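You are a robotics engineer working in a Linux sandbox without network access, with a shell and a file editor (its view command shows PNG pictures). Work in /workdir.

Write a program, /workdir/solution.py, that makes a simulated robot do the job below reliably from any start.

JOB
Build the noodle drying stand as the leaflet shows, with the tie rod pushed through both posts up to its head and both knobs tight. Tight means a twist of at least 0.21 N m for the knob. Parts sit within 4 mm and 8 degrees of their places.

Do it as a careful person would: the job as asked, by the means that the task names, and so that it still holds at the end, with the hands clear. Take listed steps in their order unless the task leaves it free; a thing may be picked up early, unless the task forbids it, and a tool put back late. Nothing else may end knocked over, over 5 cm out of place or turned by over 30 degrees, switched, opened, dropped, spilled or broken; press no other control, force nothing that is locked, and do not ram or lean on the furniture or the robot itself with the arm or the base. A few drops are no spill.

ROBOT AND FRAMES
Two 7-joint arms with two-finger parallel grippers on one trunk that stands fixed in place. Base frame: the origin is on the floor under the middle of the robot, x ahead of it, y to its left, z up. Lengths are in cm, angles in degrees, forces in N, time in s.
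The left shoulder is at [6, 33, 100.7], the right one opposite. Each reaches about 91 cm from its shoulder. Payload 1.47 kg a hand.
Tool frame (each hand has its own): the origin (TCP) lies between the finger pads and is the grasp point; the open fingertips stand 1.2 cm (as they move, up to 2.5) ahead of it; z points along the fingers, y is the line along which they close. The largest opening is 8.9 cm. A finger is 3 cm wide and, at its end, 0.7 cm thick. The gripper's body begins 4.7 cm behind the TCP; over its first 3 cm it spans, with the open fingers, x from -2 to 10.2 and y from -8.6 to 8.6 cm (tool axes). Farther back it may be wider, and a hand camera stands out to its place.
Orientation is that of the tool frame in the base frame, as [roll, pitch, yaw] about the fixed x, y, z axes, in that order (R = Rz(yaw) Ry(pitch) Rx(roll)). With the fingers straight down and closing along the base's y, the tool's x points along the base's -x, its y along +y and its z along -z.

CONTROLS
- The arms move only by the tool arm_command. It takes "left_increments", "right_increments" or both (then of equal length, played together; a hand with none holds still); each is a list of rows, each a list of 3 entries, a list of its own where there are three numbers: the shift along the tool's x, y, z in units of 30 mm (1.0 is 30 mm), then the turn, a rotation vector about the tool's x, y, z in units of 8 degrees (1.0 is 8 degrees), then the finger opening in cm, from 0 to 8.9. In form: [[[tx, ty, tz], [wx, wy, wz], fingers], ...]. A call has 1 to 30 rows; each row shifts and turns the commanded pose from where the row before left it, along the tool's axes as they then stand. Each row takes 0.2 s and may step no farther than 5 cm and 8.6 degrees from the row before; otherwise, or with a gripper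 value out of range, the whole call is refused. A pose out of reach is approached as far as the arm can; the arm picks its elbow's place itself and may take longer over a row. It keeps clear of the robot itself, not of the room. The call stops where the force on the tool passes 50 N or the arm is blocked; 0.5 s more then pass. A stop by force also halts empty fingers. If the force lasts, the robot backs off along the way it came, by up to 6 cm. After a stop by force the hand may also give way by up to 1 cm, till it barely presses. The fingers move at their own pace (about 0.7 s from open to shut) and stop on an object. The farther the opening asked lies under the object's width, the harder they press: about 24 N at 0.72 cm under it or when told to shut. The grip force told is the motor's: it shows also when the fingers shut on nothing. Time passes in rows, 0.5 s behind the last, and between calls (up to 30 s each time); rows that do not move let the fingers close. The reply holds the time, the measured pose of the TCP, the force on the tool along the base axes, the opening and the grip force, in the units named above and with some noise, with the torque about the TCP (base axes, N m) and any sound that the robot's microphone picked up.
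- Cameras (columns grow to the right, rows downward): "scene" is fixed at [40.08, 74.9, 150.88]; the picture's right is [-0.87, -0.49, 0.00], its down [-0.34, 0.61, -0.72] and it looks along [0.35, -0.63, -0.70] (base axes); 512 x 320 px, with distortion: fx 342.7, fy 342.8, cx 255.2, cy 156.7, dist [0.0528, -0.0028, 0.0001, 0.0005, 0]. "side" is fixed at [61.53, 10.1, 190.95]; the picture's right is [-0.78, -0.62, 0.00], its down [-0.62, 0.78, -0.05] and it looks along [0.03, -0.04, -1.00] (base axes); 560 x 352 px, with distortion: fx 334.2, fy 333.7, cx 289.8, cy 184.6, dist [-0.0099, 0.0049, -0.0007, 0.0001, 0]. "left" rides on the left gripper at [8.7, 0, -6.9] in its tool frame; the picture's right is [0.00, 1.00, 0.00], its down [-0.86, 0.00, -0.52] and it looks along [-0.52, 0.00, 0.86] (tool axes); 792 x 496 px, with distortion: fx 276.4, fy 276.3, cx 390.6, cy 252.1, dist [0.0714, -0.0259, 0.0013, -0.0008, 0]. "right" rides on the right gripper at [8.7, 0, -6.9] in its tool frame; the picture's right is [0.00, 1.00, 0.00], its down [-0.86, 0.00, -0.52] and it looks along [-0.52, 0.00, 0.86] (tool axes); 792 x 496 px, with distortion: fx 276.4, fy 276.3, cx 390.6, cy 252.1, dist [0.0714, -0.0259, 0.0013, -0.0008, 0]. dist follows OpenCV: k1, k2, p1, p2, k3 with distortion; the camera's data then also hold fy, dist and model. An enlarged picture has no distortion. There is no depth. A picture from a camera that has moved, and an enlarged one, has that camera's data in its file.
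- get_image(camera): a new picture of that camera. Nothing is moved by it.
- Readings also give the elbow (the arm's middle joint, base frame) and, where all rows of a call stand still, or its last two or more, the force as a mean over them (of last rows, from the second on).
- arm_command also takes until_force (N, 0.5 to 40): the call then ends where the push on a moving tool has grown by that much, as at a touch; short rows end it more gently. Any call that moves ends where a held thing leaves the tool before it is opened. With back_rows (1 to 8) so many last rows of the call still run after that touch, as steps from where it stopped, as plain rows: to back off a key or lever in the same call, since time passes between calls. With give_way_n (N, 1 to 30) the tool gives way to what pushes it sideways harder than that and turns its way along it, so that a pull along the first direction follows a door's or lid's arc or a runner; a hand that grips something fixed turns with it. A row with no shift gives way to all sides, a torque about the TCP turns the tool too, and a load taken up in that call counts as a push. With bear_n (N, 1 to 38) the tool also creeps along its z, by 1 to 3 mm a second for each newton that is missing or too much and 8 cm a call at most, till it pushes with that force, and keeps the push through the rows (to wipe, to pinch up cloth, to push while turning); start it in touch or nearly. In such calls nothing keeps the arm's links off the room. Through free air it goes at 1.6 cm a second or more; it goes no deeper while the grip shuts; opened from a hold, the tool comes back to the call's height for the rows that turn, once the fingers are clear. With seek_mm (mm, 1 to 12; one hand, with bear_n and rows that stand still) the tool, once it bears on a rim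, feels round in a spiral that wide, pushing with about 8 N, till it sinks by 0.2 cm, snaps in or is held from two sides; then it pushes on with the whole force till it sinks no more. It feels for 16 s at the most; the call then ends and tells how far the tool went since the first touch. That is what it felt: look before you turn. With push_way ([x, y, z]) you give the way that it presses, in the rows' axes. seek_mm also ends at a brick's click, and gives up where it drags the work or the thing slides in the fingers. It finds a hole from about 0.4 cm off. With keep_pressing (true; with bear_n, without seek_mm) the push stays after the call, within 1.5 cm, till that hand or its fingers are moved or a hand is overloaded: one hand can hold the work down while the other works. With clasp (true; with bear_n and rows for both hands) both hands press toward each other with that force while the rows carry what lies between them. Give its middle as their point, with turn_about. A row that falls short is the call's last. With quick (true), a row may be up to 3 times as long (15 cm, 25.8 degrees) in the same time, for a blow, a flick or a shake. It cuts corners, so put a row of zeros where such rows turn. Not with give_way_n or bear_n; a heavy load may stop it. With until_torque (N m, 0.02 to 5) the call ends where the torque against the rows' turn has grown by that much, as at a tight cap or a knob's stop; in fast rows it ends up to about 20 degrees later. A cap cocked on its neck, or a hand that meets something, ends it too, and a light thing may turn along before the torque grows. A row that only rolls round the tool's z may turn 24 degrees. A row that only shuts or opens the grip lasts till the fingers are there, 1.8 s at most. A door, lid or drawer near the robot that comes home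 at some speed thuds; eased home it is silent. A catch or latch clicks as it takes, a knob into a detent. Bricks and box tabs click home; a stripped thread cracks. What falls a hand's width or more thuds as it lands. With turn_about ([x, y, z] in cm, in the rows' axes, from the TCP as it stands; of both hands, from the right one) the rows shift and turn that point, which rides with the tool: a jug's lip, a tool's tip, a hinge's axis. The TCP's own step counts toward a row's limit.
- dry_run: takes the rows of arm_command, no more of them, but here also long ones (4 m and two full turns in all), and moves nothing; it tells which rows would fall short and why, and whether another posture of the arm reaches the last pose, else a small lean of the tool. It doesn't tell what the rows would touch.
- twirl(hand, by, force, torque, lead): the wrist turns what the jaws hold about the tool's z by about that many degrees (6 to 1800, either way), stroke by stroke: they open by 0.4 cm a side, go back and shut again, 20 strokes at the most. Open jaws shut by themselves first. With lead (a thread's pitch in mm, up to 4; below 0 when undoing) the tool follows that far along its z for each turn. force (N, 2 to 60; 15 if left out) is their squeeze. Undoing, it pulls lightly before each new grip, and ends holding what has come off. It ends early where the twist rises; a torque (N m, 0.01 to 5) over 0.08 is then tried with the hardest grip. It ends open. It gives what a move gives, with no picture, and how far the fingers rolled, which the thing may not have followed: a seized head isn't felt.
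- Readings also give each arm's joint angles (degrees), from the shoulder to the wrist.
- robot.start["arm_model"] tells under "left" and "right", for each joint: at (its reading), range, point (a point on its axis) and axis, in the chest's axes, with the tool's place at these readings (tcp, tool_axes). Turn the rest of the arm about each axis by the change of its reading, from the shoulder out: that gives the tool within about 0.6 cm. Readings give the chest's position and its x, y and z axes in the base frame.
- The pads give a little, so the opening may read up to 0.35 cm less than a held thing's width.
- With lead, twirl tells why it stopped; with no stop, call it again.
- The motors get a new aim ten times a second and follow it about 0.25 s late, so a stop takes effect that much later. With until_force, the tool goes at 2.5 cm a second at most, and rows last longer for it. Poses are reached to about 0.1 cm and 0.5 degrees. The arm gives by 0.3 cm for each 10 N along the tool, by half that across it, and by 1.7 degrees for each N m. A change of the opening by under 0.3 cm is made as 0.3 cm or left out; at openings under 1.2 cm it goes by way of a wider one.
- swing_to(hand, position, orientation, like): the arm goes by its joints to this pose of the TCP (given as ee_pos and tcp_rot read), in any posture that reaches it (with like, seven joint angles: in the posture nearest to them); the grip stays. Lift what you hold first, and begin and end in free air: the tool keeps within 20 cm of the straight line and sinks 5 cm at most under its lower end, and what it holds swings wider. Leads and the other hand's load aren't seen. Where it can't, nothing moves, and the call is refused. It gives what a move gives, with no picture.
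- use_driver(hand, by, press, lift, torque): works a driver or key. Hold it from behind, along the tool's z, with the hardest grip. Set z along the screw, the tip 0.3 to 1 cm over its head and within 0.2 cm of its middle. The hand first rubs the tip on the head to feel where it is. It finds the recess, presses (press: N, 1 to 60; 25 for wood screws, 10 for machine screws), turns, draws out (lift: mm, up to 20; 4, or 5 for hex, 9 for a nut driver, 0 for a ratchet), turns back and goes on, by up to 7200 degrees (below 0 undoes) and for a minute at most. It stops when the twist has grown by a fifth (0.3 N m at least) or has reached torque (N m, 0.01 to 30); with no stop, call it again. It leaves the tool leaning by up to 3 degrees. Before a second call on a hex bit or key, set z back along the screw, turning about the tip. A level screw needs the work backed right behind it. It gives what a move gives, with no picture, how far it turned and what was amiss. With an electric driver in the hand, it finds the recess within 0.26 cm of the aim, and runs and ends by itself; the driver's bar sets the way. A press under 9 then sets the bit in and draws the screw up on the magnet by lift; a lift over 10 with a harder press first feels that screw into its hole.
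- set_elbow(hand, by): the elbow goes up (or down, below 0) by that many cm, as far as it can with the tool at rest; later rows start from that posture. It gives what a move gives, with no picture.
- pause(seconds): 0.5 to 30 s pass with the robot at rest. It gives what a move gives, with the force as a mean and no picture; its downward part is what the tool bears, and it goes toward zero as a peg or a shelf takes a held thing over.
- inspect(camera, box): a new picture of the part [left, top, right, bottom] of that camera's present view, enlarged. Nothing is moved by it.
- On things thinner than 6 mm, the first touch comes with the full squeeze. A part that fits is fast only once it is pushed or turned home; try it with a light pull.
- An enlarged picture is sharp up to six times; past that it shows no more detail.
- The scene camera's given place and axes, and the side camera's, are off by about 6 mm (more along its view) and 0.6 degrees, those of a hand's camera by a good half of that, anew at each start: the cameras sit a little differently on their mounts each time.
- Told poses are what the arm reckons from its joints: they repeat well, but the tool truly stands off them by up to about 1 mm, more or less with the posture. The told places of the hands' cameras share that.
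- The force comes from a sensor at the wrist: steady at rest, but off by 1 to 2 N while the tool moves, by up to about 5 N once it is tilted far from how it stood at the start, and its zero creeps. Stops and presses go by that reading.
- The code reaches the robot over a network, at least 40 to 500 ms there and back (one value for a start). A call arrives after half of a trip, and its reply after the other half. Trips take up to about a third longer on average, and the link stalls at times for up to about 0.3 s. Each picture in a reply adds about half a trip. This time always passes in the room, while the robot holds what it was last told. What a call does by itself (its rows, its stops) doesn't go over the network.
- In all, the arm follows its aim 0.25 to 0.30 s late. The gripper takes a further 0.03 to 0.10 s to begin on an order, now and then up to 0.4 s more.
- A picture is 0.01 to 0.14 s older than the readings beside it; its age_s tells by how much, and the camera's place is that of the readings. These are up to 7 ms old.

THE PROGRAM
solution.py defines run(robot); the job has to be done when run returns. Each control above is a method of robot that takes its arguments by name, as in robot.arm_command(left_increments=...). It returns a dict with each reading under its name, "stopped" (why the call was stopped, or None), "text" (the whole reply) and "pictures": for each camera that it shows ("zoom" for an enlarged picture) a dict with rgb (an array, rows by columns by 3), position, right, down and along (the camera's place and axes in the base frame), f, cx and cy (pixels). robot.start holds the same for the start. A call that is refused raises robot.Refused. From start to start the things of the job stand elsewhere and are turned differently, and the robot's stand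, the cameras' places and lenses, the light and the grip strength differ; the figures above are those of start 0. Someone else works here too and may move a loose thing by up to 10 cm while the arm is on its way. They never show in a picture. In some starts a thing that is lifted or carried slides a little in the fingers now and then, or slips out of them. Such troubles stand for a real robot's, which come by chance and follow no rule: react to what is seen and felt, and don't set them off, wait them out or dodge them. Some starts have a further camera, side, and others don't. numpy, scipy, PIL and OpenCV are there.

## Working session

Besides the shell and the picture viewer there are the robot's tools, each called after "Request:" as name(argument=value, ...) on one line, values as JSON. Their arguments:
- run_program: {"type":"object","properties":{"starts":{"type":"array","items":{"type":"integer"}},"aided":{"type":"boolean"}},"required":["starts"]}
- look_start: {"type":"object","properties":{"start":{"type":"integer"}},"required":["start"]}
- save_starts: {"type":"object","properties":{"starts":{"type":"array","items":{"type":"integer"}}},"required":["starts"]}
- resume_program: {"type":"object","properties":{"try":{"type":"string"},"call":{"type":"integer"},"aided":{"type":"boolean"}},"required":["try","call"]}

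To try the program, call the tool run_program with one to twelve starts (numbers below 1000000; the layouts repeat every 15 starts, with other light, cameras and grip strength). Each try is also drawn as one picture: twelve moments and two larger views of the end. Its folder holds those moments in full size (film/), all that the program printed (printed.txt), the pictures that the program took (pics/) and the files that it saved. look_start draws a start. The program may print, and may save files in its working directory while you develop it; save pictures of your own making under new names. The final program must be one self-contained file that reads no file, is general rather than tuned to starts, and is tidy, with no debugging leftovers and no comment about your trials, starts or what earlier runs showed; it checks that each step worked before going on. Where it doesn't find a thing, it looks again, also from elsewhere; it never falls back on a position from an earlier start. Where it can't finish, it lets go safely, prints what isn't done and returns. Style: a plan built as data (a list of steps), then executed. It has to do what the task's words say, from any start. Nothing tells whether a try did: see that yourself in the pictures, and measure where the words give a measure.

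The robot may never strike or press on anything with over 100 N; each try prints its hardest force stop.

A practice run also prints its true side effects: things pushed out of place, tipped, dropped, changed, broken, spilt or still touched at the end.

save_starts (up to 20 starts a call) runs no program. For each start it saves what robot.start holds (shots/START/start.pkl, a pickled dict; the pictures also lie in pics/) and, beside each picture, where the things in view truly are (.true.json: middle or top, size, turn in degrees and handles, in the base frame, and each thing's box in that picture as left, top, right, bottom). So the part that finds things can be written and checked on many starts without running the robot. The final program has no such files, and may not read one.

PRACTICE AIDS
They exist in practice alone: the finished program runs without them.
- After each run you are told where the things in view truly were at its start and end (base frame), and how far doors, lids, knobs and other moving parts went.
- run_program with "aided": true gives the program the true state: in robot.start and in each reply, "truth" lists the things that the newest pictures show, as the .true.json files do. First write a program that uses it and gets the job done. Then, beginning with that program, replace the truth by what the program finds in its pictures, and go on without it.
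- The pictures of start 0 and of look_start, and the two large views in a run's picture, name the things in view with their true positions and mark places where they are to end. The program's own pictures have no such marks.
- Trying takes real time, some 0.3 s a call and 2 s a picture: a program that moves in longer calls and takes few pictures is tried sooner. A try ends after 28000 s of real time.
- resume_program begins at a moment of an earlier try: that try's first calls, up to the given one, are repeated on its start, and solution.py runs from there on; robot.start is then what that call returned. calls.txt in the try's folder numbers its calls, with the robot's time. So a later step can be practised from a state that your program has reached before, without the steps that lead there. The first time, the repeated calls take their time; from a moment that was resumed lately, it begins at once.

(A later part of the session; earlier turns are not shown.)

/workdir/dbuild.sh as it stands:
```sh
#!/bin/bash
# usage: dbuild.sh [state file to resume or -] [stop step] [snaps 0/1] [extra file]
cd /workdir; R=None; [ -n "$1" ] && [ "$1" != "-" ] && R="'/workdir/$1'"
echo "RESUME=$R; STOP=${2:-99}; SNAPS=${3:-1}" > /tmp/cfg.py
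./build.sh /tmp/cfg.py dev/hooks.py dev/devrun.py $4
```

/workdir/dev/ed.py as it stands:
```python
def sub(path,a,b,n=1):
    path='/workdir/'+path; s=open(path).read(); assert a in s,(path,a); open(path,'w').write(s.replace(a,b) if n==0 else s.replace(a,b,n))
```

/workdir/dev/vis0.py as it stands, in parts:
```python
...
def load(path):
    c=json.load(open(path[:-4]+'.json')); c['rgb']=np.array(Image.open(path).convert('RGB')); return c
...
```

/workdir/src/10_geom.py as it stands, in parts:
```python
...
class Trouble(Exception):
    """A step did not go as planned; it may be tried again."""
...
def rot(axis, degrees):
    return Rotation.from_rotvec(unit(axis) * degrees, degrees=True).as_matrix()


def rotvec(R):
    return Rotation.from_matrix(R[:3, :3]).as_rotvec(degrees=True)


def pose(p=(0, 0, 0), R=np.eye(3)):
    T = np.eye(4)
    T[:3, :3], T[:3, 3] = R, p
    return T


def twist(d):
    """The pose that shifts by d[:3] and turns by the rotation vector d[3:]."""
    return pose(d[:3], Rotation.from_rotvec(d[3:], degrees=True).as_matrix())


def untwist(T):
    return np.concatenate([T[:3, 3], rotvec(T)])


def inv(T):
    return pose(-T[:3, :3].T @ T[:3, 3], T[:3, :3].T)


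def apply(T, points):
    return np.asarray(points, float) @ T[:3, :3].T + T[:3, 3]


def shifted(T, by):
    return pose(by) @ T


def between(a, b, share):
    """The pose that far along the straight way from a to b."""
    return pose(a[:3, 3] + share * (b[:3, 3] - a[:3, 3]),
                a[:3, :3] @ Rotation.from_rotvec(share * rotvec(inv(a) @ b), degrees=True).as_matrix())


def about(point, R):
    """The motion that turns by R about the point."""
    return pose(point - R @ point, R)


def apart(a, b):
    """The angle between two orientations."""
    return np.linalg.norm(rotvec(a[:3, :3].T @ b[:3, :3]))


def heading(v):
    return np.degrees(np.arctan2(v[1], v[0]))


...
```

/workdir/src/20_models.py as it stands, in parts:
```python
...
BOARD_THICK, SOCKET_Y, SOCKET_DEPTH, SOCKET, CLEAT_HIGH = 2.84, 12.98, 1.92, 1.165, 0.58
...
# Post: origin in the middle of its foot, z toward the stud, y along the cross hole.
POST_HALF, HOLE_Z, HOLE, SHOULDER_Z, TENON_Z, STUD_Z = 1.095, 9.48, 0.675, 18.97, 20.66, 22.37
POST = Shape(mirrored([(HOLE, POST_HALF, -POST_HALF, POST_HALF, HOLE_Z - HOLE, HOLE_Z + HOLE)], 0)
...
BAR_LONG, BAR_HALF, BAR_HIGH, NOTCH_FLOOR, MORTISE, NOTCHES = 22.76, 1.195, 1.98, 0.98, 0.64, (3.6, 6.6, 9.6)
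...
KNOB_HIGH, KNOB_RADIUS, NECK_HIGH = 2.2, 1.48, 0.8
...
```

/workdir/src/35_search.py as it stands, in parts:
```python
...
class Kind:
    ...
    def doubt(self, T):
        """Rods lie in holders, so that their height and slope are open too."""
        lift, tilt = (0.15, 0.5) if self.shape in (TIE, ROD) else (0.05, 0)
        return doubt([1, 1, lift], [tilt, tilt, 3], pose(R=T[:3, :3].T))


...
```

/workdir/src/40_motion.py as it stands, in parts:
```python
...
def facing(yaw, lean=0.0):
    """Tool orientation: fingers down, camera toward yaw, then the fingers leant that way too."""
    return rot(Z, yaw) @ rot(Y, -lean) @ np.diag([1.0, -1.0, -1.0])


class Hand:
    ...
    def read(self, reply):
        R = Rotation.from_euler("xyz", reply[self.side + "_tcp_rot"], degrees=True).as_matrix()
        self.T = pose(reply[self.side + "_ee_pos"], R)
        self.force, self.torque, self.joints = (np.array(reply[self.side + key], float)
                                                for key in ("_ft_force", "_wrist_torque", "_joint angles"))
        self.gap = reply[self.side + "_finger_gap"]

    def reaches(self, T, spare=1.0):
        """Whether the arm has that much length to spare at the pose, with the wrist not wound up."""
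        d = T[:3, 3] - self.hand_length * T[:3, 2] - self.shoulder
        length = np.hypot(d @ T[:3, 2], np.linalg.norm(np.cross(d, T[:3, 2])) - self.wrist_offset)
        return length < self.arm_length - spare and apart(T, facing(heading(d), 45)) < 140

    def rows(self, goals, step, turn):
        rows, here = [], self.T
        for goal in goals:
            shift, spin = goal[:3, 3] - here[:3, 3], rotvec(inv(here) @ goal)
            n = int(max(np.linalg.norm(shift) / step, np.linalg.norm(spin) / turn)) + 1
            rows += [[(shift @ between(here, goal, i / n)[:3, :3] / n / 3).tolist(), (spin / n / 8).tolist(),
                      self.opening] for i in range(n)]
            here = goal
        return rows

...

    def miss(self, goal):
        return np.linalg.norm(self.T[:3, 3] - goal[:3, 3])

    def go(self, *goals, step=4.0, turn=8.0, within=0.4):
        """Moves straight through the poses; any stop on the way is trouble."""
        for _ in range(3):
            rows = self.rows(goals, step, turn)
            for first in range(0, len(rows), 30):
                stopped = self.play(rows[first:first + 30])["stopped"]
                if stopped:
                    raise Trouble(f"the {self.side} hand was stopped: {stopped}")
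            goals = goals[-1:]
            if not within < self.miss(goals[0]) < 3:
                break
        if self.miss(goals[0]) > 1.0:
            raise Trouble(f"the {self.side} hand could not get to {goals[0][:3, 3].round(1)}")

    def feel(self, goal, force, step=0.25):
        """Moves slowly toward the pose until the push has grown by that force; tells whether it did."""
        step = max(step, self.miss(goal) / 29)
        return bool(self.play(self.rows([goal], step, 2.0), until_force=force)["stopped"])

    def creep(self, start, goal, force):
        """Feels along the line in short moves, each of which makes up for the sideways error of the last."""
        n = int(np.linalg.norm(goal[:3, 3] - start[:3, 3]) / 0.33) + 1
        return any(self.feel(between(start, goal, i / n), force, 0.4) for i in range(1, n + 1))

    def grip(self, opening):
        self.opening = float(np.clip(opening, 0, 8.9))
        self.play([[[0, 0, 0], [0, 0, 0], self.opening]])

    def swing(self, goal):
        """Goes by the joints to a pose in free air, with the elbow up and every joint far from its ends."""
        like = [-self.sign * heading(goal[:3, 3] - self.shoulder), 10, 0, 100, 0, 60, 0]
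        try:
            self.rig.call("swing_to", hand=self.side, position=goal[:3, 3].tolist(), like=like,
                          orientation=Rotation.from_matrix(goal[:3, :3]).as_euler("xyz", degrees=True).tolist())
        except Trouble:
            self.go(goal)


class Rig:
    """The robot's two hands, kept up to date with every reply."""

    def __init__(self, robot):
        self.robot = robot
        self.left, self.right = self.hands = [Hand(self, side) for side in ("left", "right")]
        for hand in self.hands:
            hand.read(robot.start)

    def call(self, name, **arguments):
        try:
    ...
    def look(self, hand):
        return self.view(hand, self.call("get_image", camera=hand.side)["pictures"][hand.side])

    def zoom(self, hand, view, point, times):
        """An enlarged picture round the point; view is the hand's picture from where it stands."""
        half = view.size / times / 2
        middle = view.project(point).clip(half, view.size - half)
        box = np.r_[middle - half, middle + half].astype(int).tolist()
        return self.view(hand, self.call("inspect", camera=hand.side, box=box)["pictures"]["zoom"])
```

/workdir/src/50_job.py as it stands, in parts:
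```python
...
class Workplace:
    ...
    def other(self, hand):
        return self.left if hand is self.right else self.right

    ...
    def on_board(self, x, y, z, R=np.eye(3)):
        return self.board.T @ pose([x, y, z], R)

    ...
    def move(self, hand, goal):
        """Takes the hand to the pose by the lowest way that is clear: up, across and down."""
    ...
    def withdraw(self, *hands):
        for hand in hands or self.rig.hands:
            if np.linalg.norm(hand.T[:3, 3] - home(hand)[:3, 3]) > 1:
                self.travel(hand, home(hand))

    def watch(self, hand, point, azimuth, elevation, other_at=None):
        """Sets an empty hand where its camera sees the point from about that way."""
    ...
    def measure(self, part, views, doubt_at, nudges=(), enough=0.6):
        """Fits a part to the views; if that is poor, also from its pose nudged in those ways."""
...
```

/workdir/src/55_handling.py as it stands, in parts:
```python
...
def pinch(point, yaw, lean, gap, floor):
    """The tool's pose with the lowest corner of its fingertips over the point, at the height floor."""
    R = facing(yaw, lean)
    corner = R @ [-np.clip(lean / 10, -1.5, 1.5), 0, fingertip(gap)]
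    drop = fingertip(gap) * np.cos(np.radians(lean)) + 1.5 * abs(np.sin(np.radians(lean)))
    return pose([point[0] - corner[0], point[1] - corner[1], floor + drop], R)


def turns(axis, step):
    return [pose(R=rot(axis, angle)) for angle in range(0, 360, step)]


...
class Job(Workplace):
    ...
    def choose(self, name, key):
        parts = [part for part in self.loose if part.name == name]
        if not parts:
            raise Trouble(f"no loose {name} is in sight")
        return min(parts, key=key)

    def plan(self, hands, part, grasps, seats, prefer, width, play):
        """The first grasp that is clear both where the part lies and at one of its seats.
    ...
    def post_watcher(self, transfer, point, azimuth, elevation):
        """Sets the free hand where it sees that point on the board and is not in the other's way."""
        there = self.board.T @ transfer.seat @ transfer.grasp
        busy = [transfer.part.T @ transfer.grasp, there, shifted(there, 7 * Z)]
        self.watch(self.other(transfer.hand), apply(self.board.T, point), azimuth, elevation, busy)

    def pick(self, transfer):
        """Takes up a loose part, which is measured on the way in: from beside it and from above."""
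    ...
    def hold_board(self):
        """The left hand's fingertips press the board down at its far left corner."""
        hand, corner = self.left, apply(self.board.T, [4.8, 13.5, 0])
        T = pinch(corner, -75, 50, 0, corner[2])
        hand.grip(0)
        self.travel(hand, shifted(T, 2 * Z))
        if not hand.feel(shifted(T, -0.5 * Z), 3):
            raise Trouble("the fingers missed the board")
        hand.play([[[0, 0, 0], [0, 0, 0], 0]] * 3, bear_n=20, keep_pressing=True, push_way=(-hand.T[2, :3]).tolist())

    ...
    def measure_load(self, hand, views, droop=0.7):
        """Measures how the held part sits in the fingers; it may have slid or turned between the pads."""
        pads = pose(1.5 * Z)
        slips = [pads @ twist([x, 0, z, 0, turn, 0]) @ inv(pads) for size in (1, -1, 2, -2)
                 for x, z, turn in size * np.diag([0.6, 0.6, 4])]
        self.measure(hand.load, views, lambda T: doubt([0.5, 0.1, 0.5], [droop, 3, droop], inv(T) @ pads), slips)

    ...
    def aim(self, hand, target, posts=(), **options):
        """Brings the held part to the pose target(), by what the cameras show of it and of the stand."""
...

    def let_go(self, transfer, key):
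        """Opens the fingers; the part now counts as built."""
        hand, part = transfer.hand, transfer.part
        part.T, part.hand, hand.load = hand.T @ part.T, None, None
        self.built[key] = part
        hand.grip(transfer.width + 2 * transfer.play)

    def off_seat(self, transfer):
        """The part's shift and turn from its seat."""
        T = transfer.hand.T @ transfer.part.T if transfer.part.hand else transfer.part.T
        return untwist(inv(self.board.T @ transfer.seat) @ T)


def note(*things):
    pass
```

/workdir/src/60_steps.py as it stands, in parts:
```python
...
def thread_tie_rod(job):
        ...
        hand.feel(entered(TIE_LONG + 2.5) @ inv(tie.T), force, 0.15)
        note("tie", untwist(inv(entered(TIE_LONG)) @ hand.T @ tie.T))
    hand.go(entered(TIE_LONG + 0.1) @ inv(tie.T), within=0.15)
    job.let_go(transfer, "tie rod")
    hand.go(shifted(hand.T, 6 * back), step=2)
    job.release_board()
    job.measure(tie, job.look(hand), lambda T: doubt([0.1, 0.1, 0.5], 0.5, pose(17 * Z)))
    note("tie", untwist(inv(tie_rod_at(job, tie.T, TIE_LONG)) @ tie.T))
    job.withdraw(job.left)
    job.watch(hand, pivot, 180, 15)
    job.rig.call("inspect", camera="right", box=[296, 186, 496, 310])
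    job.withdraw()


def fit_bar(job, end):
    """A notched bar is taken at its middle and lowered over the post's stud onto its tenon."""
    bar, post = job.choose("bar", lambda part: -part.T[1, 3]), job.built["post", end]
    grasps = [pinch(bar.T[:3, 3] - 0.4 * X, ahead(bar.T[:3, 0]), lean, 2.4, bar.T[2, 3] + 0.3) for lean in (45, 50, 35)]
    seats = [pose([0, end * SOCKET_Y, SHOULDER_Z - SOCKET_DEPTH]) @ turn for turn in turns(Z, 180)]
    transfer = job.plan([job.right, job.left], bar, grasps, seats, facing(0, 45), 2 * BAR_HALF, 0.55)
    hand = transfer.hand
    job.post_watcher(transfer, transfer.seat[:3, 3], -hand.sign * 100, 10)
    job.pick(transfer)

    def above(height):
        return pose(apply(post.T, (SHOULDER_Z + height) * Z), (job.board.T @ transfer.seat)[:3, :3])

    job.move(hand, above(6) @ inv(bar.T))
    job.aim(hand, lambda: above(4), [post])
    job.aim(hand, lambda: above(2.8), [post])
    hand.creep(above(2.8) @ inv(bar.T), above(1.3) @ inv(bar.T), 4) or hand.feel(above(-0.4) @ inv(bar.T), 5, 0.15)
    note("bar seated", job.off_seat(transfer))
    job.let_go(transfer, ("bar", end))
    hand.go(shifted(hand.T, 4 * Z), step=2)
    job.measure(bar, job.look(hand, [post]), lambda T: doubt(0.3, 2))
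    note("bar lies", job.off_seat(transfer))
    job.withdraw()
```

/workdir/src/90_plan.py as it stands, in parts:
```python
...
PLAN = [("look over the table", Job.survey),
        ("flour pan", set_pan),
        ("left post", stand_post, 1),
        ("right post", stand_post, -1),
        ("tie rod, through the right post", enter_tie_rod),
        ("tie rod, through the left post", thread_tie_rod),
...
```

Request:
resume_program(try="018_start3", call=170, aided=true)

```text
start 3: the program ran to its end; ended at 435 s after 126 calls; force stops 0; side effects: dr bar1 is still touched; picture: runs/019_start3/film.png
truly, at the start (base frame, cm): base board middle [70.7, 0.8, 75.7], turned -88.0 degrees; post middle [70.9, -19.6, 75.1], turned -83.0 degrees; notched bar middle [72.2, -31.3, 75.0], turned -89.0 degrees; post middle [68.3, -26.2, 75.1], turned -85.0 degrees; notched bar middle [74.6, -39.1, 75.0], turned -91.0 degrees; tie rod middle [72.2, -45.6, 75.8], turned -99.0 degrees; drying rod middle [76.0, 44.5, 75.8], turned -107.0 degrees; drying rod middle [74.8, 40.5, 75.8], turned -107.0 degrees; drying rod middle [73.6, 36.5, 75.8], turned -107.0 degrees; drying rod middle [72.4, 32.4, 75.8], turned -107.0 degrees; drying rod middle [71.2, 28.4, 75.8], turned -107.0 degrees; drying rod middle [69.9, 24.3, 75.8], turned -107.0 degrees; flour pan middle [88.0, 3.7, 75.1], turned -87.0 degrees; knob middle [58.6, 10.7, 75.1], turned -98.0 degrees; knob middle [56.5, -1.0, 75.1], turned -82.0 degrees
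truly, at the end (base frame, cm): base board middle [70.7, 0.8, 75.7], turned -88.0 degrees; post middle [70.1, 13.6, 86.1], turned -87.0 degrees; notched bar middle [70.3, 13.6, 97.6], turned -87.0 degrees; post middle [71.2, -11.8, 86.1], turned -88.0 degrees; notched bar middle [74.6, -39.1, 75.0], turned -91.0 degrees; tie rod middle [70.7, 0.5, 84.4], turned 3.0 degrees; drying rod middle [76.0, 44.5, 75.8], turned -107.0 degrees; drying rod middle [74.8, 40.5, 75.8], turned -107.0 degrees; drying rod middle [73.6, 36.5, 75.8], turned -107.0 degrees; drying rod middle [72.4, 32.4, 75.8], turned -107.0 degrees; drying rod middle [71.2, 28.4, 75.8], turned -107.0 degrees; drying rod middle [69.9, 24.3, 75.8], turned -107.0 degrees; flour pan middle [70.6, 0.6, 78.0], turned -88.0 degrees; knob middle [58.6, 10.7, 75.1], turned -98.0 degrees; knob middle [56.5, -1.0, 75.1], turned -82.0 degrees; rod holder middle [73.0, 34.4, 74.9], turned -107.0 degrees
step 6 bar test from call 170
end at call 296
```

```bash
cd /workdir && cut -c1-200 runs/019_start3/log.txt | sed 's/ q \[[^]]*\]//; s/tq \[[^]]*\]//' | tail -n +12 | grep -v 'measure bar'; ls runs/019_start3/pics | grep zoom.png | tr '\n' ' '
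```

```text
  #181 320s arm_c r [ 71.03 -31.24  81.15] f [ 0.  -0.6 -0.7]  gap 2.4 3  
  #182 333s arm_c r [ 68.92   9.95 101.98] f [ 0.1 -0.2 -0.9]  gap 2.4 20  
* board 0.94 320 [ 0.    0.03  0.02 -0.    0.   -0.04]
* measure post 0.82 116 [ 0.03  0.01 -0.02  2.39  0.15  0.08] | est-true [-0.03  0.11  0.1 ] post yaw -88.0 tilt 3
* post on board [ 0.03 12.99 -1.94  2.39  0.15  0.08]
  #185 337s arm_c r [ 69.08  12.75 101.02] f [-0.1 -0.4 -1.3]  gap 2.4 6  
  #186 338s arm_c r [ 68.92  12.81 100.77] f [ 0.  -0.2 -1. ]  gap 2.4 1  
* measure post 0.81 134 [ 0.01  0.   -0.02  0.25  0.14  0.29] | est-true [0.01 0.07 0.07] post yaw -88.0 tilt 3
* before bar [-0.14 -0.05  3.74  0.28 -0.08  0.04] | est-true [ 0.02  0.05 -0.03] notched bar yaw -87.0 tilt 1
  #191 341s arm_c r [ 69.15  12.67 100.21] f [ 0.  -0.2 -0.8]  gap 2.4 1  
  #192 342s arm_c r [69.12 12.81 99.81] f [ 0.   0.1 -0.9]  gap 2.4 2 {'until_force': 4} 
  #193 343s arm_c r [68.98 12.74 99.39] f [-0.1 -0.3 -1.3]  gap 2.4 1 {'until_force': 4} 
  #194 344s arm_c r [69.22 12.79 99.18] f [ 0.1 -0.2 -0.8]  gap 2.4 1 {'until_force': 4} 
  #195 345s arm_c r [68.95 12.95 98.76] f [ 0.1  0.  -1.3]  gap 2.4 1 {'until_force': 4} 
  #196 346s arm_c r [69.13 12.76 98.53] f [ 0.  -0.3 -1. ]  gap 2.4 1 {'until_force': 4} 
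  #197 347s arm_c r [69.03 12.81 98.19] f [-0.2 -0.4 -1.1]  gap 2.4 1 {'until_force': 4} 
  #198 348s arm_c r [69.05 12.81 97.77] f [ 0.   0.  -1.1]  gap 2.4 1 {'until_force': 4} 
* OFF (0, 0) False [-0.02 -0.05  0.74  0.36  0.12  0.11]
  #199 349s arm_c r [69.12 12.85 99.81] f [ 0.1 -0.2 -1. ]  gap 2.4 3  
  #200 350s arm_c r [ 69.08  12.72 100.69] f [-0.1 -0.1 -1.2]  gap 2.4 1  
* measure post 0.79 131 [ 0.01 -0.   -0.01 -0.35 -0.4   0.26] | est-true [0.03 0.03 0.06] post yaw -87.0 tilt 3
* before bar [ 0.11 -0.29  3.66 -0.1   0.41 -0.42] | est-true [-0.04  0.04 -0.02] notched bar yaw -88.0 tilt 0
  #205 353s arm_c r [ 68.98  12.91 100.16] f [ 0.1 -0.5 -0.7]  gap 2.4 1  
  #206 354s arm_c r [68.89 12.95 99.8 ] f [-0.1 -0.3 -1.1]  gap 2.4 1 {'until_force': 4} 
  #207 355s arm_c r [68.95 13.07 99.52] f [ 0.  -0.1 -1.1]  gap 2.4 1 {'until_force': 4} 
  #208 356s arm_c r [68.89 12.98 99.06] f [ 0.  -0.1 -0.9]  gap 2.4 1 {'until_force': 4} 
  #209 356s arm_c r [68.95 13.13 98.85] f [-0.2  0.2 -0.9]  gap 2.4 1 {'until_force': 4} 
  #210 357s arm_c r [68.93 12.98 98.38] f [ 0.2 -0.1 -1. ]  gap 2.4 1 {'until_force': 4} 
  #211 358s arm_c r [68.97 12.98 98.21] f [ 0.  -0.3 -1. ]  gap 2.4 1 {'until_force': 4} 
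  #212 359s arm_c r [68.89 13.08 97.84] f [ 0.  -0.3 -0.8]  gap 2.4 1 {'until_force': 4} 
* OFF (0, 0.1) False [-0.04  0.09  0.82 -0.1   0.01  0.28]
  #213 361s arm_c r [68.86 13.08 99.8 ] f [-0.1 -0.3 -1.1]  gap 2.4 3  
  #214 362s arm_c r [ 69.    12.78 100.7 ] f [ 0.  -0.3 -1.1]  gap 2.4 1  
* measure post 0.81 131 [ 0.01  0.   -0.01 -0.44  0.15  0.26] | est-true [0.06 0.02 0.05] post yaw -87.0 tilt 2
* before bar [-0.05 -0.29  3.7  -0.04  0.15 -0.2 ] | est-true [ 0.05 -0.02  0.01] notched bar yaw -88.0 tilt 0
  #219 365s arm_c r [ 69.04  13.17 100.09] f [ 0.2 -0.3 -1. ]  gap 2.4 1  
  #220 366s arm_c r [69.   13.25 99.8 ] f [-0.1 -0.2 -0.8]  gap 2.4 1 {'until_force': 4} 
  #221 367s arm_c r [69.04 13.2  99.42] f [ 0.  -0.2 -1. ]  gap 2.4 1 {'until_force': 4} 
  #222 368s arm_c r [69.03 13.23 99.12] f [-0.3 -0.3 -1.1]  gap 2.4 1 {'until_force': 4} 
  #223 368s arm_c r [69.06 13.22 98.8 ] f [-0.2 -0.1 -0.9]  gap 2.4 1 {'until_force': 4} 
  #224 369s arm_c r [68.99 13.16 98.49] f [-0.1 -0.3 -0.9]  gap 2.4 1 {'until_force': 4} 
  #225 370s arm_c r [69.06 13.29 98.17] f [ 0.  -0.2 -0.9]  gap 2.4 1 {'until_force': 4} 
  #226 371s arm_c r [68.97 13.25 97.76] f [-0.3 -0.3 -0.9]  gap 2.4 1 {'until_force': 4} 
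* OFF (0, 0.2) False [-0.05  0.2   0.76  0.38 -0.05 -0.18]
  #227 372s arm_c r [69.09 13.18 99.72] f [ 0.  -0.3 -0.9]  gap 2.4 3  
  #228 373s arm_c r [ 69.03  12.93 100.76] f [ 0.  -0.1 -1.1]  gap 2.4 1  
* measure post 0.84 134 [ 0.   -0.01 -0.02 -0.39  0.21  0.2 ] | est-true [ 0.   -0.    0.03] post yaw -88.0 tilt 1
* before bar [-0.07 -0.29  3.71 -0.25  0.22  0.34] | est-true [-0.01  0.01  0.01] notched bar yaw -87.0 tilt 0
  #233 376s arm_c r [ 69.27  13.18 100.15] f [ 0.1 -0.1 -0.8]  gap 2.4 1  
  #234 377s arm_c r [69.27 13.15 99.72] f [ 0.  -0.4 -1. ]  gap 2.4 1 {'until_force': 4} 
  #235 378s arm_c r [69.29 13.19 99.57] f [ 0.1 -0.2 -1. ]  gap 2.4 1 {'until_force': 4} 
  #236 379s arm_c r [69.3  13.14 99.03] f [ 0.2 -0.2 -1. ]  gap 2.4 2 {'until_force': 4} 
  #237 380s arm_c r [69.3  13.19 98.97] f [ 0.  -0.2 -0.8]  gap 2.4 1 {'until_force': 4} 
  #238 382s arm_c r [69.28 13.17 98.86] f [-0.1 -0.1  0.2]  gap 2.4 2 {'until_force': 4} ["stopped in row 2 (right hand): the force on the tool chang
* OFF (0.2, 0) True [ 0.22 -0.03  1.82  0.31 -0.29  0.3 ]
* measure post 0.81 109 [-0.   -0.   -0.02  0.1   0.07  0.17] | est-true [ 0.01 -0.03  0.02] post yaw -88.0 tilt 1
* hit bar [ 0.22 -0.01  1.83  1.03 -0.18  0.31] | est-true [-0.02  0.05  0.02] notched bar yaw -87.0 tilt 1
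  #243 386s arm_c r [69.32 13.29 98.87] f [-0.4  0.2  9.5]  gap 2.4 7 {'until_force': 10} 
*   harder [ 0.29  0.12  1.86  1.09 -0.68  0.39]
  #244 387s arm_c r [69.35 13.08 99.88] f [ 0.  -0.5 -1. ]  gap 2.4 3  
  #245 388s arm_c r [ 69.32  13.4  100.91] f [ 0.1 -0.3 -0.8]  gap 2.4 2  
  #246 389s arm_c r [ 69.07  13.17 100.73] f [-0.2 -0.1 -0.9]  gap 2.4 1  
* measure post 0.84 132 [ 0.   -0.   -0.01 -0.37 -0.4   0.17] | est-true [0.03 0.04 0.  ] post yaw -87.0 tilt 1
* before bar [ 0.14 -0.18  3.72 -0.2  -0.33 -0.19] | est-true [-0.04  0.01 -0.01] notched bar yaw -88.0 tilt 0
  #251 393s arm_c r [ 68.88  12.89 100.04] f [-0.1 -0.3 -1.2]  gap 2.4 1  
  #252 394s arm_c r [68.97 13.   99.81] f [ 0.  -0.4 -1.1]  gap 2.4 1 {'until_force': 4} 
  #253 395s arm_c r [68.98 12.98 99.41] f [ 0.   0.  -0.7]  gap 2.4 1 {'until_force': 4} 
  #254 397s arm_c r [68.91 12.99 99.19] f [-0.2 -0.3 -0.6]  gap 2.4 1 {'until_force': 4} 
  #255 398s arm_c r [69.02 12.95 98.87] f [-0.4 -0.2  0. ]  gap 2.4 1 {'until_force': 4} 
  #256 399s arm_c r [68.98 13.01 98.85] f [-0.1 -0.2  4.1]  gap 2.4 2 {'until_force': 4} 
  #257 401s arm_c r [68.89 13.02 98.86] f [ 0.1 -0.1  0.4]  gap 2.4 2 {'until_force': 4} ["stopped in row 2 (right hand): the force on the tool ch
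* OFF (0, -0.3) True [-0.05 -0.29  1.85  0.02 -0.33  0.53]
* measure post 0.87 116 [ 0.   -0.   -0.02  0.   -0.06  0.05] | est-true [ 0.02  0.04 -0.01] post yaw -87.0 tilt 1
* hit bar [-0.05 -0.28  1.86  0.24 -0.35  0.5 ] | est-true [-0.03 -0.01  0.02] notched bar yaw -87.0 tilt 0
  #262 405s arm_c r [68.97 13.11 98.84] f [-0.3  0.3  9.7]  gap 2.4 7 {'until_force': 10} 
*   harder [ 0.05 -0.18  1.85  0.66 -0.66  0.32]
  #263 406s arm_c r [68.97 13.02 99.78] f [ 0.  -0.2 -1.1]  gap 2.4 3  
  #264 407s arm_c r [ 68.96  13.09 100.93] f [ 0.1 -0.2 -0.9]  gap 2.4 2  
  #265 408s arm_c r [ 68.92  13.25 100.67] f [-0.1 -0.4 -0.8]  gap 2.4 1  
* measure post 0.84 133 [ 0.   -0.   -0.    0.02  0.    0.19] | est-true [ 0.03  0.03 -0.02] post yaw -88.0 tilt 1
* before bar [-0.03 -0.07  3.68 -0.01  0.22  0.19] | est-true [-0.01 -0.01  0.03] notched bar yaw -87.0 tilt 0
  #270 412s arm_c r [ 68.58  13.28 100.07] f [-0.2 -0.2 -1.3]  gap 2.4 1  
  #271 412s arm_c r [68.66 13.26 99.77] f [ 0.  -0.4 -1. ]  gap 2.4 1 {'until_force': 4} 
  #272 413s arm_c r [68.66 13.26 99.46] f [ 0.1 -0.4 -1. ]  gap 2.4 1 {'until_force': 4} 
  #273 414s arm_c r [68.69 13.25 99.05] f [-0.1 -0.4 -1.4]  gap 2.4 1 {'until_force': 4} 
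  #274 415s arm_c r [68.52 13.34 98.86] f [ 0.1 -0.2 -0.3]  gap 2.4 1 {'until_force': 4} 
  #275 416s arm_c r [68.64 13.35 98.86] f [-0.2 -0.1  0.3]  gap 2.4 2 {'until_force': 4} ["stopped in row 2 (right hand): the force on the tool ch
* OFF (-0.3, 0) True [-0.29  0.04  1.87  0.2  -0.08 -0.4 ]
* measure post 0.95 127 [ 0.01 -0.   -0.01  0.12  0.14  0.08] | est-true [-0.04  0.01 -0.03] post yaw -88.0 tilt 1
* hit bar [-0.35  0.07  1.88  0.3  -0.13 -0.32] | est-true [ 0.02 -0.02  0.02] notched bar yaw -88.0 tilt 0
  #280 421s arm_c r [68.58 13.45 98.85] f [0.1 0.4 9.2]  gap 2.4 7 {'until_force': 10} 
*   harder [-0.37  0.2   1.88  0.79 -0.83  0.08]
  #281 422s arm_c r [68.65 13.35 99.77] f [ 0.  -0.4 -0.9]  gap 2.4 3  
  #282 423s arm_c r [ 68.49  13.47 100.95] f [ 0.  -0.3 -0.9]  gap 2.4 2  
  #283 424s arm_c r [ 69.07  13.22 100.62] f [-0.2  0.1 -1.5]  gap 2.4 1  
* measure post 0.91 145 [ 0.01  0.   -0.   -0.17 -0.08  0.07] | est-true [ 0.05  0.04 -0.03] post yaw -88.0 tilt 1
* before bar [ 0.12 -0.21  3.67 -0.46 -0.04  0.16] | est-true [-0.02 -0.02  0.01] notched bar yaw -87.0 tilt 0
  #288 428s arm_c r [ 69.11  13.43 100.07] f [-0.1 -0.3 -1. ]  gap 2.4 1  
  #289 428s arm_c r [68.99 13.58 99.77] f [ 0.   0.  -0.9]  gap 2.4 1 {'until_force': 4} 
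  #290 429s arm_c r [69.04 13.51 99.4 ] f [-0.4 -0.1 -1. ]  gap 2.4 1 {'until_force': 4} 
  #291 430s arm_c r [69.19 13.53 99.07] f [-0.3 -0.2 -1. ]  gap 2.4 1 {'until_force': 4} 
  #292 431s arm_c r [69.04 13.48 98.75] f [-0.2 -0.5 -0.6]  gap 2.4 1 {'until_force': 4} 
  #293 432s arm_c r [69.12 13.51 98.43] f [-0.3 -0.4 -0.6]  gap 2.4 1 {'until_force': 4} 
  #294 433s arm_c r [69.07 13.58 98.07] f [-0.3 -0.4 -0.4]  gap 2.4 1 {'until_force': 4} 
  #295 434s arm_c r [69.11 13.43 97.75] f [-0.1 -0.6 -0.9]  gap 2.4 1 {'until_force': 4} 
* OFF (0.15, 0.15) False [0.14 0.02 0.79 0.04 0.56 0.16]
  #296 435s arm_c r [69.16 13.51 99.76] f [-0.1 -0.5 -0.8]  gap 2.4 3  
227_zoom.png 228_zoom.png 241_zoom.png 242_zoom.png 256_zoom.png 257_zoom.png 270_zoom.png 271_zoom.png 281_zoom.png 282_zoom.png 289_zoom.png 290_zoom.png 301_zoom.png 302_zoom.png 309_zoom.png 310_zoom.png 320_zoom.png 321_zoom.png 328_zoom.png 329_zoom.png 
```

```bash
cd /workdir && python3 - <<'E'
import sys; sys.path.insert(0,'dev')
from ed import sub
s=open('src/40_motion.py').read()
a=s.index('    def rows('); b=s.index('class Rig')
s=s[:a]+'''    def miss(self, goal):
        return np.linalg.norm(self.T[:3, 3] - goal[:3, 3])

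    def rows(self, goals, step, turn):
        rows, here = [], self.command
        for goal in goals:
            shift, spin = goal[:3, 3] - here[:3, 3], rotvec(inv(here) @ goal)
            n = int(max(np.linalg.norm(shift) / step, np.linalg.norm(spin) / turn)) + 1
            rows += [[(shift @ between(here, goal, i / n)[:3, :3] / n / 3).tolist(), (spin / n / 8).tolist(),
                      self.opening] for i in range(n)]
            here = goal
        return rows

    def arrive(self, goal):
        """Reckons the commanded pose: the servo's small errors are averaged, larger ones made up for at once."""
        near = self.miss(goal) < 0.2 and apart(self.T, goal) < 1
        self.command = between(goal, self.T, 0.25) if near else self.T

    def play(self, rows, **options):
        """Runs the rows; returns why they were stopped, if they were."""
        way = [self.command]
        for shift, spin, _ in rows:
            way.append(way[-1] @ twist(np.r_[np.multiply(shift, 3), np.multiply(spin, 8)]))
        stopped = self.rig.call("arm_command", **{self.side + "_increments": rows}, **options)["stopped"]
        if stopped:
            way = [between(a, b, share) for a, b in zip(way, way[1:]) for share in np.linspace(0, 1, 9)]
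        self.arrive(min(way, key=lambda T: self.miss(T) + apart(self.T, T) / 10) if stopped else way[-1])
        if self.load and ("left the tool" in (stopped or "") or self.gap < self.load.gap - 0.25):
            raise Trouble(f"the {self.load.name} slipped out of the fingers")
        return stopped

    def go(self, *goals, step=4.0, turn=8.0, within=0.4):
        """Moves straight through the poses; any stop on the way is trouble."""
        for _ in range(3):
            rows = self.rows(goals, step, turn)
            for first in range(0, len(rows), 30):
                stopped = self.play(rows[first:first + 30])
                if stopped:
                    raise Trouble(f"the {self.side} hand was stopped: {stopped}")
            goals = goals[-1:]
            if not within < self.miss(goals[0]) < 3:
                break
        if self.miss(goals[0]) > 1.0:
            raise Trouble(f"the {self.side} hand could not get to {goals[0][:3, 3].round(1)}")

    def feel(self, goal, force, step=0.25):
        """Moves slowly toward the pose until the push has grown by that force; tells whether it did."""
        step = max(step, self.miss(goal) / 28)
        return bool(self.play(self.rows([goal], step, 2.0), until_force=force))

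    def still(self, rows=1):
        return [[[0, 0, 0], [0, 0, 0], self.opening]] * rows

    def grip(self, opening):
        self.opening, command = float(np.clip(opening, 0, 8.9)), self.command
        self.play(self.still())

    def swing(self, goal):
        """Goes by the joints to a pose in free air, with the elbow up and every joint far from its ends."""
        like = [-self.sign * heading(goal[:3, 3] - self.shoulder), 10, 0, 100, 0, 60, 0]
        try:
            self.rig.call("swing_to", hand=self.side, position=goal[:3, 3].tolist(), like=like,
                          orientation=Rotation.from_matrix(goal[:3, :3]).as_euler("xyz", degrees=True).tolist())
            self.arrive(goal)
        except Trouble:
            self.go(goal)


'''.replace(', command = float(np.clip(opening, 0, 8.9)), self.command',' = float(np.clip(opening, 0, 8.9))')+s[b:]
s=s.replace('''            hand.read(robot.start)
''','''            hand.read(robot.start)
            hand.command = hand.T
''')
open('src/40_motion.py','w').write(s)
sub('src/55_handling.py','''hand.play([[[0, 0, 0], [0, 0, 0], 0]] * 3, bear_n''','''hand.play(hand.still(3), bear_n''')
sub('src/55_handling.py','''    def let_go(''','''    def lower(self, hand, above, hover, force, posts=(), **options):
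        """Feels the held part down into its place; if it lands on a rim, it is lifted and aimed anew.

        above(height) is the part's pose that far over its place.
        """
        for nudge in 0.12 * np.array([0 * X, 0 * X, X, -X, Y, -Y]):
            self.aim(hand, lambda: shifted(above(hover), nudge), posts, **options)
            hand.feel(shifted(above(-0.5), nudge) @ inv(hand.load.T), force)
            height = (hand.T @ hand.load.T - above(0))[2, 3]
            note("lowered to", height, untwist(inv(above(0)) @ hand.T @ hand.load.T))
            if height < 0.3:
                return
        raise Trouble(f"the {hand.load.name} does not go into its place")

    def let_go(''')
s=open('src/60_steps.py').read()
a=s.index('    job.post_watcher(transfer, transfer.seat[:3, 3], -hand')
s=s[:a]+'''    job.post_watcher(transfer, transfer.seat[:3, 3], -hand.sign * 135, 0)
    job.pick(transfer)

    def above(height):
        return pose(apply(post.T, (SHOULDER_Z + height) * Z), (job.board.T @ transfer.seat)[:3, :3])

    job.move(hand, shifted(above(5), 4 * hand.sign * Y) @ inv(bar.T))
    job.measure_load(hand, job.look(hand, [post]))
    hand.go(above(5) @ inv(bar.T))
    job.lower(hand, above, 3.8, 5, [post])
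    note("bar seated", job.off_seat(transfer))
    hand.go(shifted(hand.T, (job.board.T @ transfer.seat - hand.T @ bar.T)[:3, 3] * [1, 1, 0]))
    job.let_go(transfer, ("bar", end))
    hand.go(shifted(hand.T, 4 * Z), step=2)
    job.measure(bar, job.look(hand, [post]), lambda T: doubt(0.3, 2))
    note("bar lies", job.off_seat(transfer))
    job.withdraw()
'''
s=s.replace('''    job.withdraw(job.left)
    job.watch(hand, pivot, 180, 15)
    job.rig.call("inspect", camera="right", box=[296, 186, 496, 310])
''','')
open('src/60_steps.py','w').write(s)
sub('src/20_models.py','18.97, 20.66, 22.37','18.97, 20.66, 22.37')
E
cat > dev/e9.py <<'E'

def knob_test(job,end):
    hand=job.left if end>0 else job.right; other=job.other(hand)
    post,bar=job.built['post',end],job.built['bar',end]
    knob=job.choose('knob',lambda p:-end*p.T[1,3])
    top=job.on_board(0,end*SOCKET_Y,SHOULDER_Z+BAR_HIGH-SOCKET_DEPTH)[:3,3]
    mid=heading(top-hand.shoulder); lean=20
    def pin(p,yaw): return pinch(p-rot(Z,yaw)@X*1.4,yaw,lean,3,p[2]+0.3)
    grasps=[pin(knob.T[:3,3],heading(knob.T[:3,3]-hand.shoulder)+d) for d in (0,20,-20,40,-40,60,-60)]
    seats=[pose([0,end*SOCKET_Y,SHOULDER_Z+BAR_HIGH-SOCKET_DEPTH])@t for t in turns(Z,10)]
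    transfer=job.plan([hand],knob,grasps,seats,facing(mid+50,lean),2*KNOB_RADIUS,0.5)
    note('reach',[(d,hand.reaches(pin(top+2*Z,mid+d))) for d in range(-120,121,30)])
    job.post_watcher(transfer,transfer.seat[:3,3],-hand.sign*125,5)
    job.pick(transfer)
    def above(h): return pose(apply(post.T,(SHOULDER_Z+BAR_HIGH+h)*Z),(job.board.T@transfer.seat)[:3,:3])
    job.move(hand,above(4)@inv(knob.T))
    views=job.look(hand,[post]); job.measure(bar,views,lambda T:doubt([.5,.5,.05],[1,1,2]))
    job.aim(hand,lambda:above(2.2),[post])
    hand.feel(above(0)@inv(knob.T),3,0.15)
    note('knob touches',untwist(inv(above(0))@hand.T@knob.T))
    v=job.rig.look(other); job.rig.zoom(other,v,top,5)
    axis=above(0)[:3,3]
    for k in range(14):
        start=hand.command
        goals=[about(axis,rot(Z,-a))@start for a in range(8,105,8)]
        st=hand.play(hand.rows(goals,1,8.5),bear_n=3,push_way=(-hand.T[2,:3]).tolist(),until_torque=0.3)
        note('stroke',k,untwist(inv(above(0))@hand.T@knob.T),st)
        if k%3==0 or st:
            v=job.rig.look(other); job.rig.zoom(other,v,top,5)
            note([ (t['centre'],t['yaw'],t['tilt']) for t in TRUTH[0] if t['name'] in('knob','notched bar','post') and abs(t['centre'][1]-top[1])<3 and t['centre'][2]>80])
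        hand.load=None
        hand.grip(4)
        if st: break
        T=hand.command; back=heading(start[:3,0])-heading(T[:3,0]); back%=360
        hand.go(*[about(axis,rot(Z,a))@T for a in np.linspace(0,back,14)[1:]],turn=8.5)
        hand.grip(0)
    hand.go(shifted(hand.T,4*Z))
PLAN.append(('knob test',knob_test,1))
E
./dbuild.sh runs/018_start3/state_06.pkl 99 1 dev/e9.py
```

```text
(no output)
```

Request:
resume_program(try="018_start3", call=170, aided=true)

```text
start 3: the program ran to its end; ended at 346 s after 24 calls; force stops 0; side effects: none; picture: runs/020_start3/film.png
truly, at the start (base frame, cm): base board middle [70.7, 0.8, 75.7], turned -88.0 degrees; post middle [70.9, -19.6, 75.1], turned -83.0 degrees; notched bar middle [72.2, -31.3, 75.0], turned -89.0 degrees; post middle [68.3, -26.2, 75.1], turned -85.0 degrees; notched bar middle [74.6, -39.1, 75.0], turned -91.0 degrees; tie rod middle [72.2, -45.6, 75.8], turned -99.0 degrees; drying rod middle [76.0, 44.5, 75.8], turned -107.0 degrees; drying rod middle [74.8, 40.5, 75.8], turned -107.0 degrees; drying rod middle [73.6, 36.5, 75.8], turned -107.0 degrees; drying rod middle [72.4, 32.4, 75.8], turned -107.0 degrees; drying rod middle [71.2, 28.4, 75.8], turned -107.0 degrees; drying rod middle [69.9, 24.3, 75.8], turned -107.0 degrees; flour pan middle [88.0, 3.7, 75.1], turned -87.0 degrees; knob middle [58.6, 10.7, 75.1], turned -98.0 degrees; knob middle [56.5, -1.0, 75.1], turned -82.0 degrees
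truly, at the end (base frame, cm): base board middle [70.7, 0.8, 75.7], turned -88.0 degrees; post middle [70.1, 13.7, 86.1], turned -87.0 degrees; notched bar middle [70.1, 13.6, 94.9], turned -87.0 degrees; post middle [71.2, -11.7, 86.1], turned -88.0 degrees; notched bar middle [74.6, -39.1, 75.0], turned -91.0 degrees; tie rod middle [70.7, 0.6, 84.4], turned 3.0 degrees; drying rod middle [76.0, 44.5, 75.8], turned -107.0 degrees; drying rod middle [74.8, 40.5, 75.8], turned -107.0 degrees; drying rod middle [73.6, 36.5, 75.8], turned -107.0 degrees; drying rod middle [72.4, 32.4, 75.8], turned -107.0 degrees; drying rod middle [71.2, 28.4, 75.8], turned -107.0 degrees; drying rod middle [69.9, 24.3, 75.8], turned -107.0 degrees; flour pan middle [70.6, 0.6, 78.0], turned -88.0 degrees; knob middle [58.6, 10.7, 75.1], turned -98.0 degrees; knob middle [56.5, -1.0, 75.1], turned -82.0 degrees; rod holder middle [73.0, 34.4, 74.9], turned -107.0 degrees
step 6 left bar from call 170
Traceback (most recent call last):
  File "solution.py", line 1275, in run
    try: step(job,*arguments)
         ~~~~^^^^^^^^^^^^^^^^
  File "solution.py", line 1181, in fit_bar
    job.withdraw()
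    ~~~~~~~~~~~~^^
  File "solution.py", line 768, in withdraw
    self.travel(hand, home(hand))
    ~~~~~~~~~~~^^^^^^^^^^^^^^^^^^
  File "solution.py", line 760, in travel
    self.move(hand, self.overhead(hand, hand.T))
    ~~~~~~~~~^^^^^^^^^^^^^^^^^^^^^^^^^^^^^^^^^^^
  File "solution.py", line 747, in move
    raise Trouble(f"the {hand.side} hand has no clear way to {goal[:3, 3].round(1)}")
<run_path>.Trouble: the left hand has no clear way to [ 60.2  23.6 108.1]
```

```bash
cd /workdir && cut -c1-200 runs/020_start3/log.txt | sed 's/ q \[[^]]*\]//; s/tq \[[^]]*\]//' | grep -v '^  File\|^    '
```

```text
===== 6 left bar from call 170
  #171 305s swing l [ 60.22  23.68 108.1 ] f [-4.1  2.   2.5]  gap 0.0   
  #172 306s arm_c l [60.24 23.67 89.85] f [-4.6  2.1  2.2]  gap 0.0 5  
  #173 308s swing r [ 71.24 -39.16 108.12] f [-0.3  0.6 -0.2]  gap 2.81   
  #174 310s arm_c r [ 71.3  -39.19  85.35] f [ 0.2 -0.2 -0.6]  gap 3.49 6  
* measure bar 0.84 297 [-0.05 -0.03 -0.07 -0.    0.   -0.04] | est-true [-0.04  0.03  0.06] notched bar yaw -89.0 tilt 0
  #176 313s arm_c r [ 71.11 -31.49  81.19] f [ 0.  -0.4 -0.2]  gap 3.49 3  
* measure bar 0.81 620 [ 0.02  0.   -0.02 -0.    0.    0.04] | est-true [-0.02  0.03  0.04] notched bar yaw -89.0 tilt 0
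  #178 315s arm_c r [ 71.05 -31.16  79.67] f [ 0.2  0.  -0.2]  gap 3.49 1  
  #179 317s arm_c r [ 71.11 -31.23  77.13] f [ 0.  -0.2 -0.5]  gap 3.49 6 {'until_force': 5} 
  #180 318s arm_c r [ 71.09 -31.2   77.12] f [-0.1 -0.2 -0.5]  gap 2.4 1  
  #181 320s arm_c r [ 71.08 -30.97  81.14] f [-0.1 -0.3 -1. ]  gap 2.4 2  
  #182 332s arm_c r [ 68.89   9.75 102.05] f [ 0.  -0.2 -0.9]  gap 2.4 21  
* board 0.92 336 [ 0.01  0.03  0.   -0.    0.   -0.06]
* measure post 0.89 154 [ 0.03  0.02 -0.03  2.7   0.45 -0.27] | est-true [0.04 0.07 0.07] post yaw -88.0 tilt 3
* post on board [ 0.03 13.   -1.95  2.7   0.45 -0.27]
* measure bar 0.71 477 [ 0.08  0.05 -0.02 -0.13  0.   -0.08] | est-true [-0.04 -0.03  0.05] notched bar yaw -87.0 tilt 0
  #185 335s arm_c r [ 69.18  12.57 102.03] f [ 0.1  0.4 -1.1]  gap 2.4 1  
  #186 336s arm_c r [ 69.17  12.63 100.91] f [-0.2  0.1 -0.6]  gap 2.4 1  
* board 0.94 343 [ 0.02 -0.03  0.02 -0.    0.    0.05]
* measure post 0.76 151 [ 0.03  0.02 -0.03  2.54  0.33  0.2 ] | est-true [0.02 0.08 0.09] post yaw -88.0 tilt 3
* post on board [ 0.03 13.   -1.95  2.54  0.33  0.2 ]
* measure bar 0.77 508 [-0.01  0.   -0.03  0.12  0.03  0.08] | est-true [0.03 0.06 0.09] notched bar yaw -87.0 tilt 0
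* aim error [ 0.02 -0.11  0.04  0.2  -0.07  0.03]
  #189 342s arm_c r [69.13 12.85 97.07] f [-0.3  0.1  0.3]  gap 2.4 18 {'until_force': 5} ["stopped in row 18 (right hand): the force on the tool 
* lowered to -0.00 [ 0.02 -0.04 -0.    0.41 -0.27  0.04]
* bar seated [ 0.16 -0.86 -0.05  0.41 -0.27  0.04]
  #190 343s arm_c r [68.96 13.61 97.03] f [ 0.  -0.4 -1.1]  gap 2.4 1  
  #191 344s arm_c r [68.96 13.62 97.04] f [-0.1 -0.2 -0.5]  gap 3.43 1  
  #192 346s arm_c r [ 68.97  13.59 101.04] f [ 0.1 -0.1 -0.2]  gap 3.43 2  
* board 0.93 396 [-0.01  0.03 -0.   -0.    0.   -0.06]
* measure post 0.77 113 [ 0.03  0.03 -0.01  0.36 -0.07  0.63] | est-true [0.03 0.03 0.11] post yaw -87.0 tilt 1
* post on board [ 0.03 13.01 -1.93  0.36 -0.07  0.63]
* measure bar 0.79 615 [-0.04  0.01  0.02  0.52  0.11  0.06] | est-true [-0.02  0.06  0.02] notched bar yaw -87.0 tilt 1
* bar lies [-0.03 -0.1  -0.07  0.64  0.04  0.12]
Traceback (most recent call last):
<run_path>.Trouble: the left hand has no clear way to [ 60.2  23.6 108.1]
```

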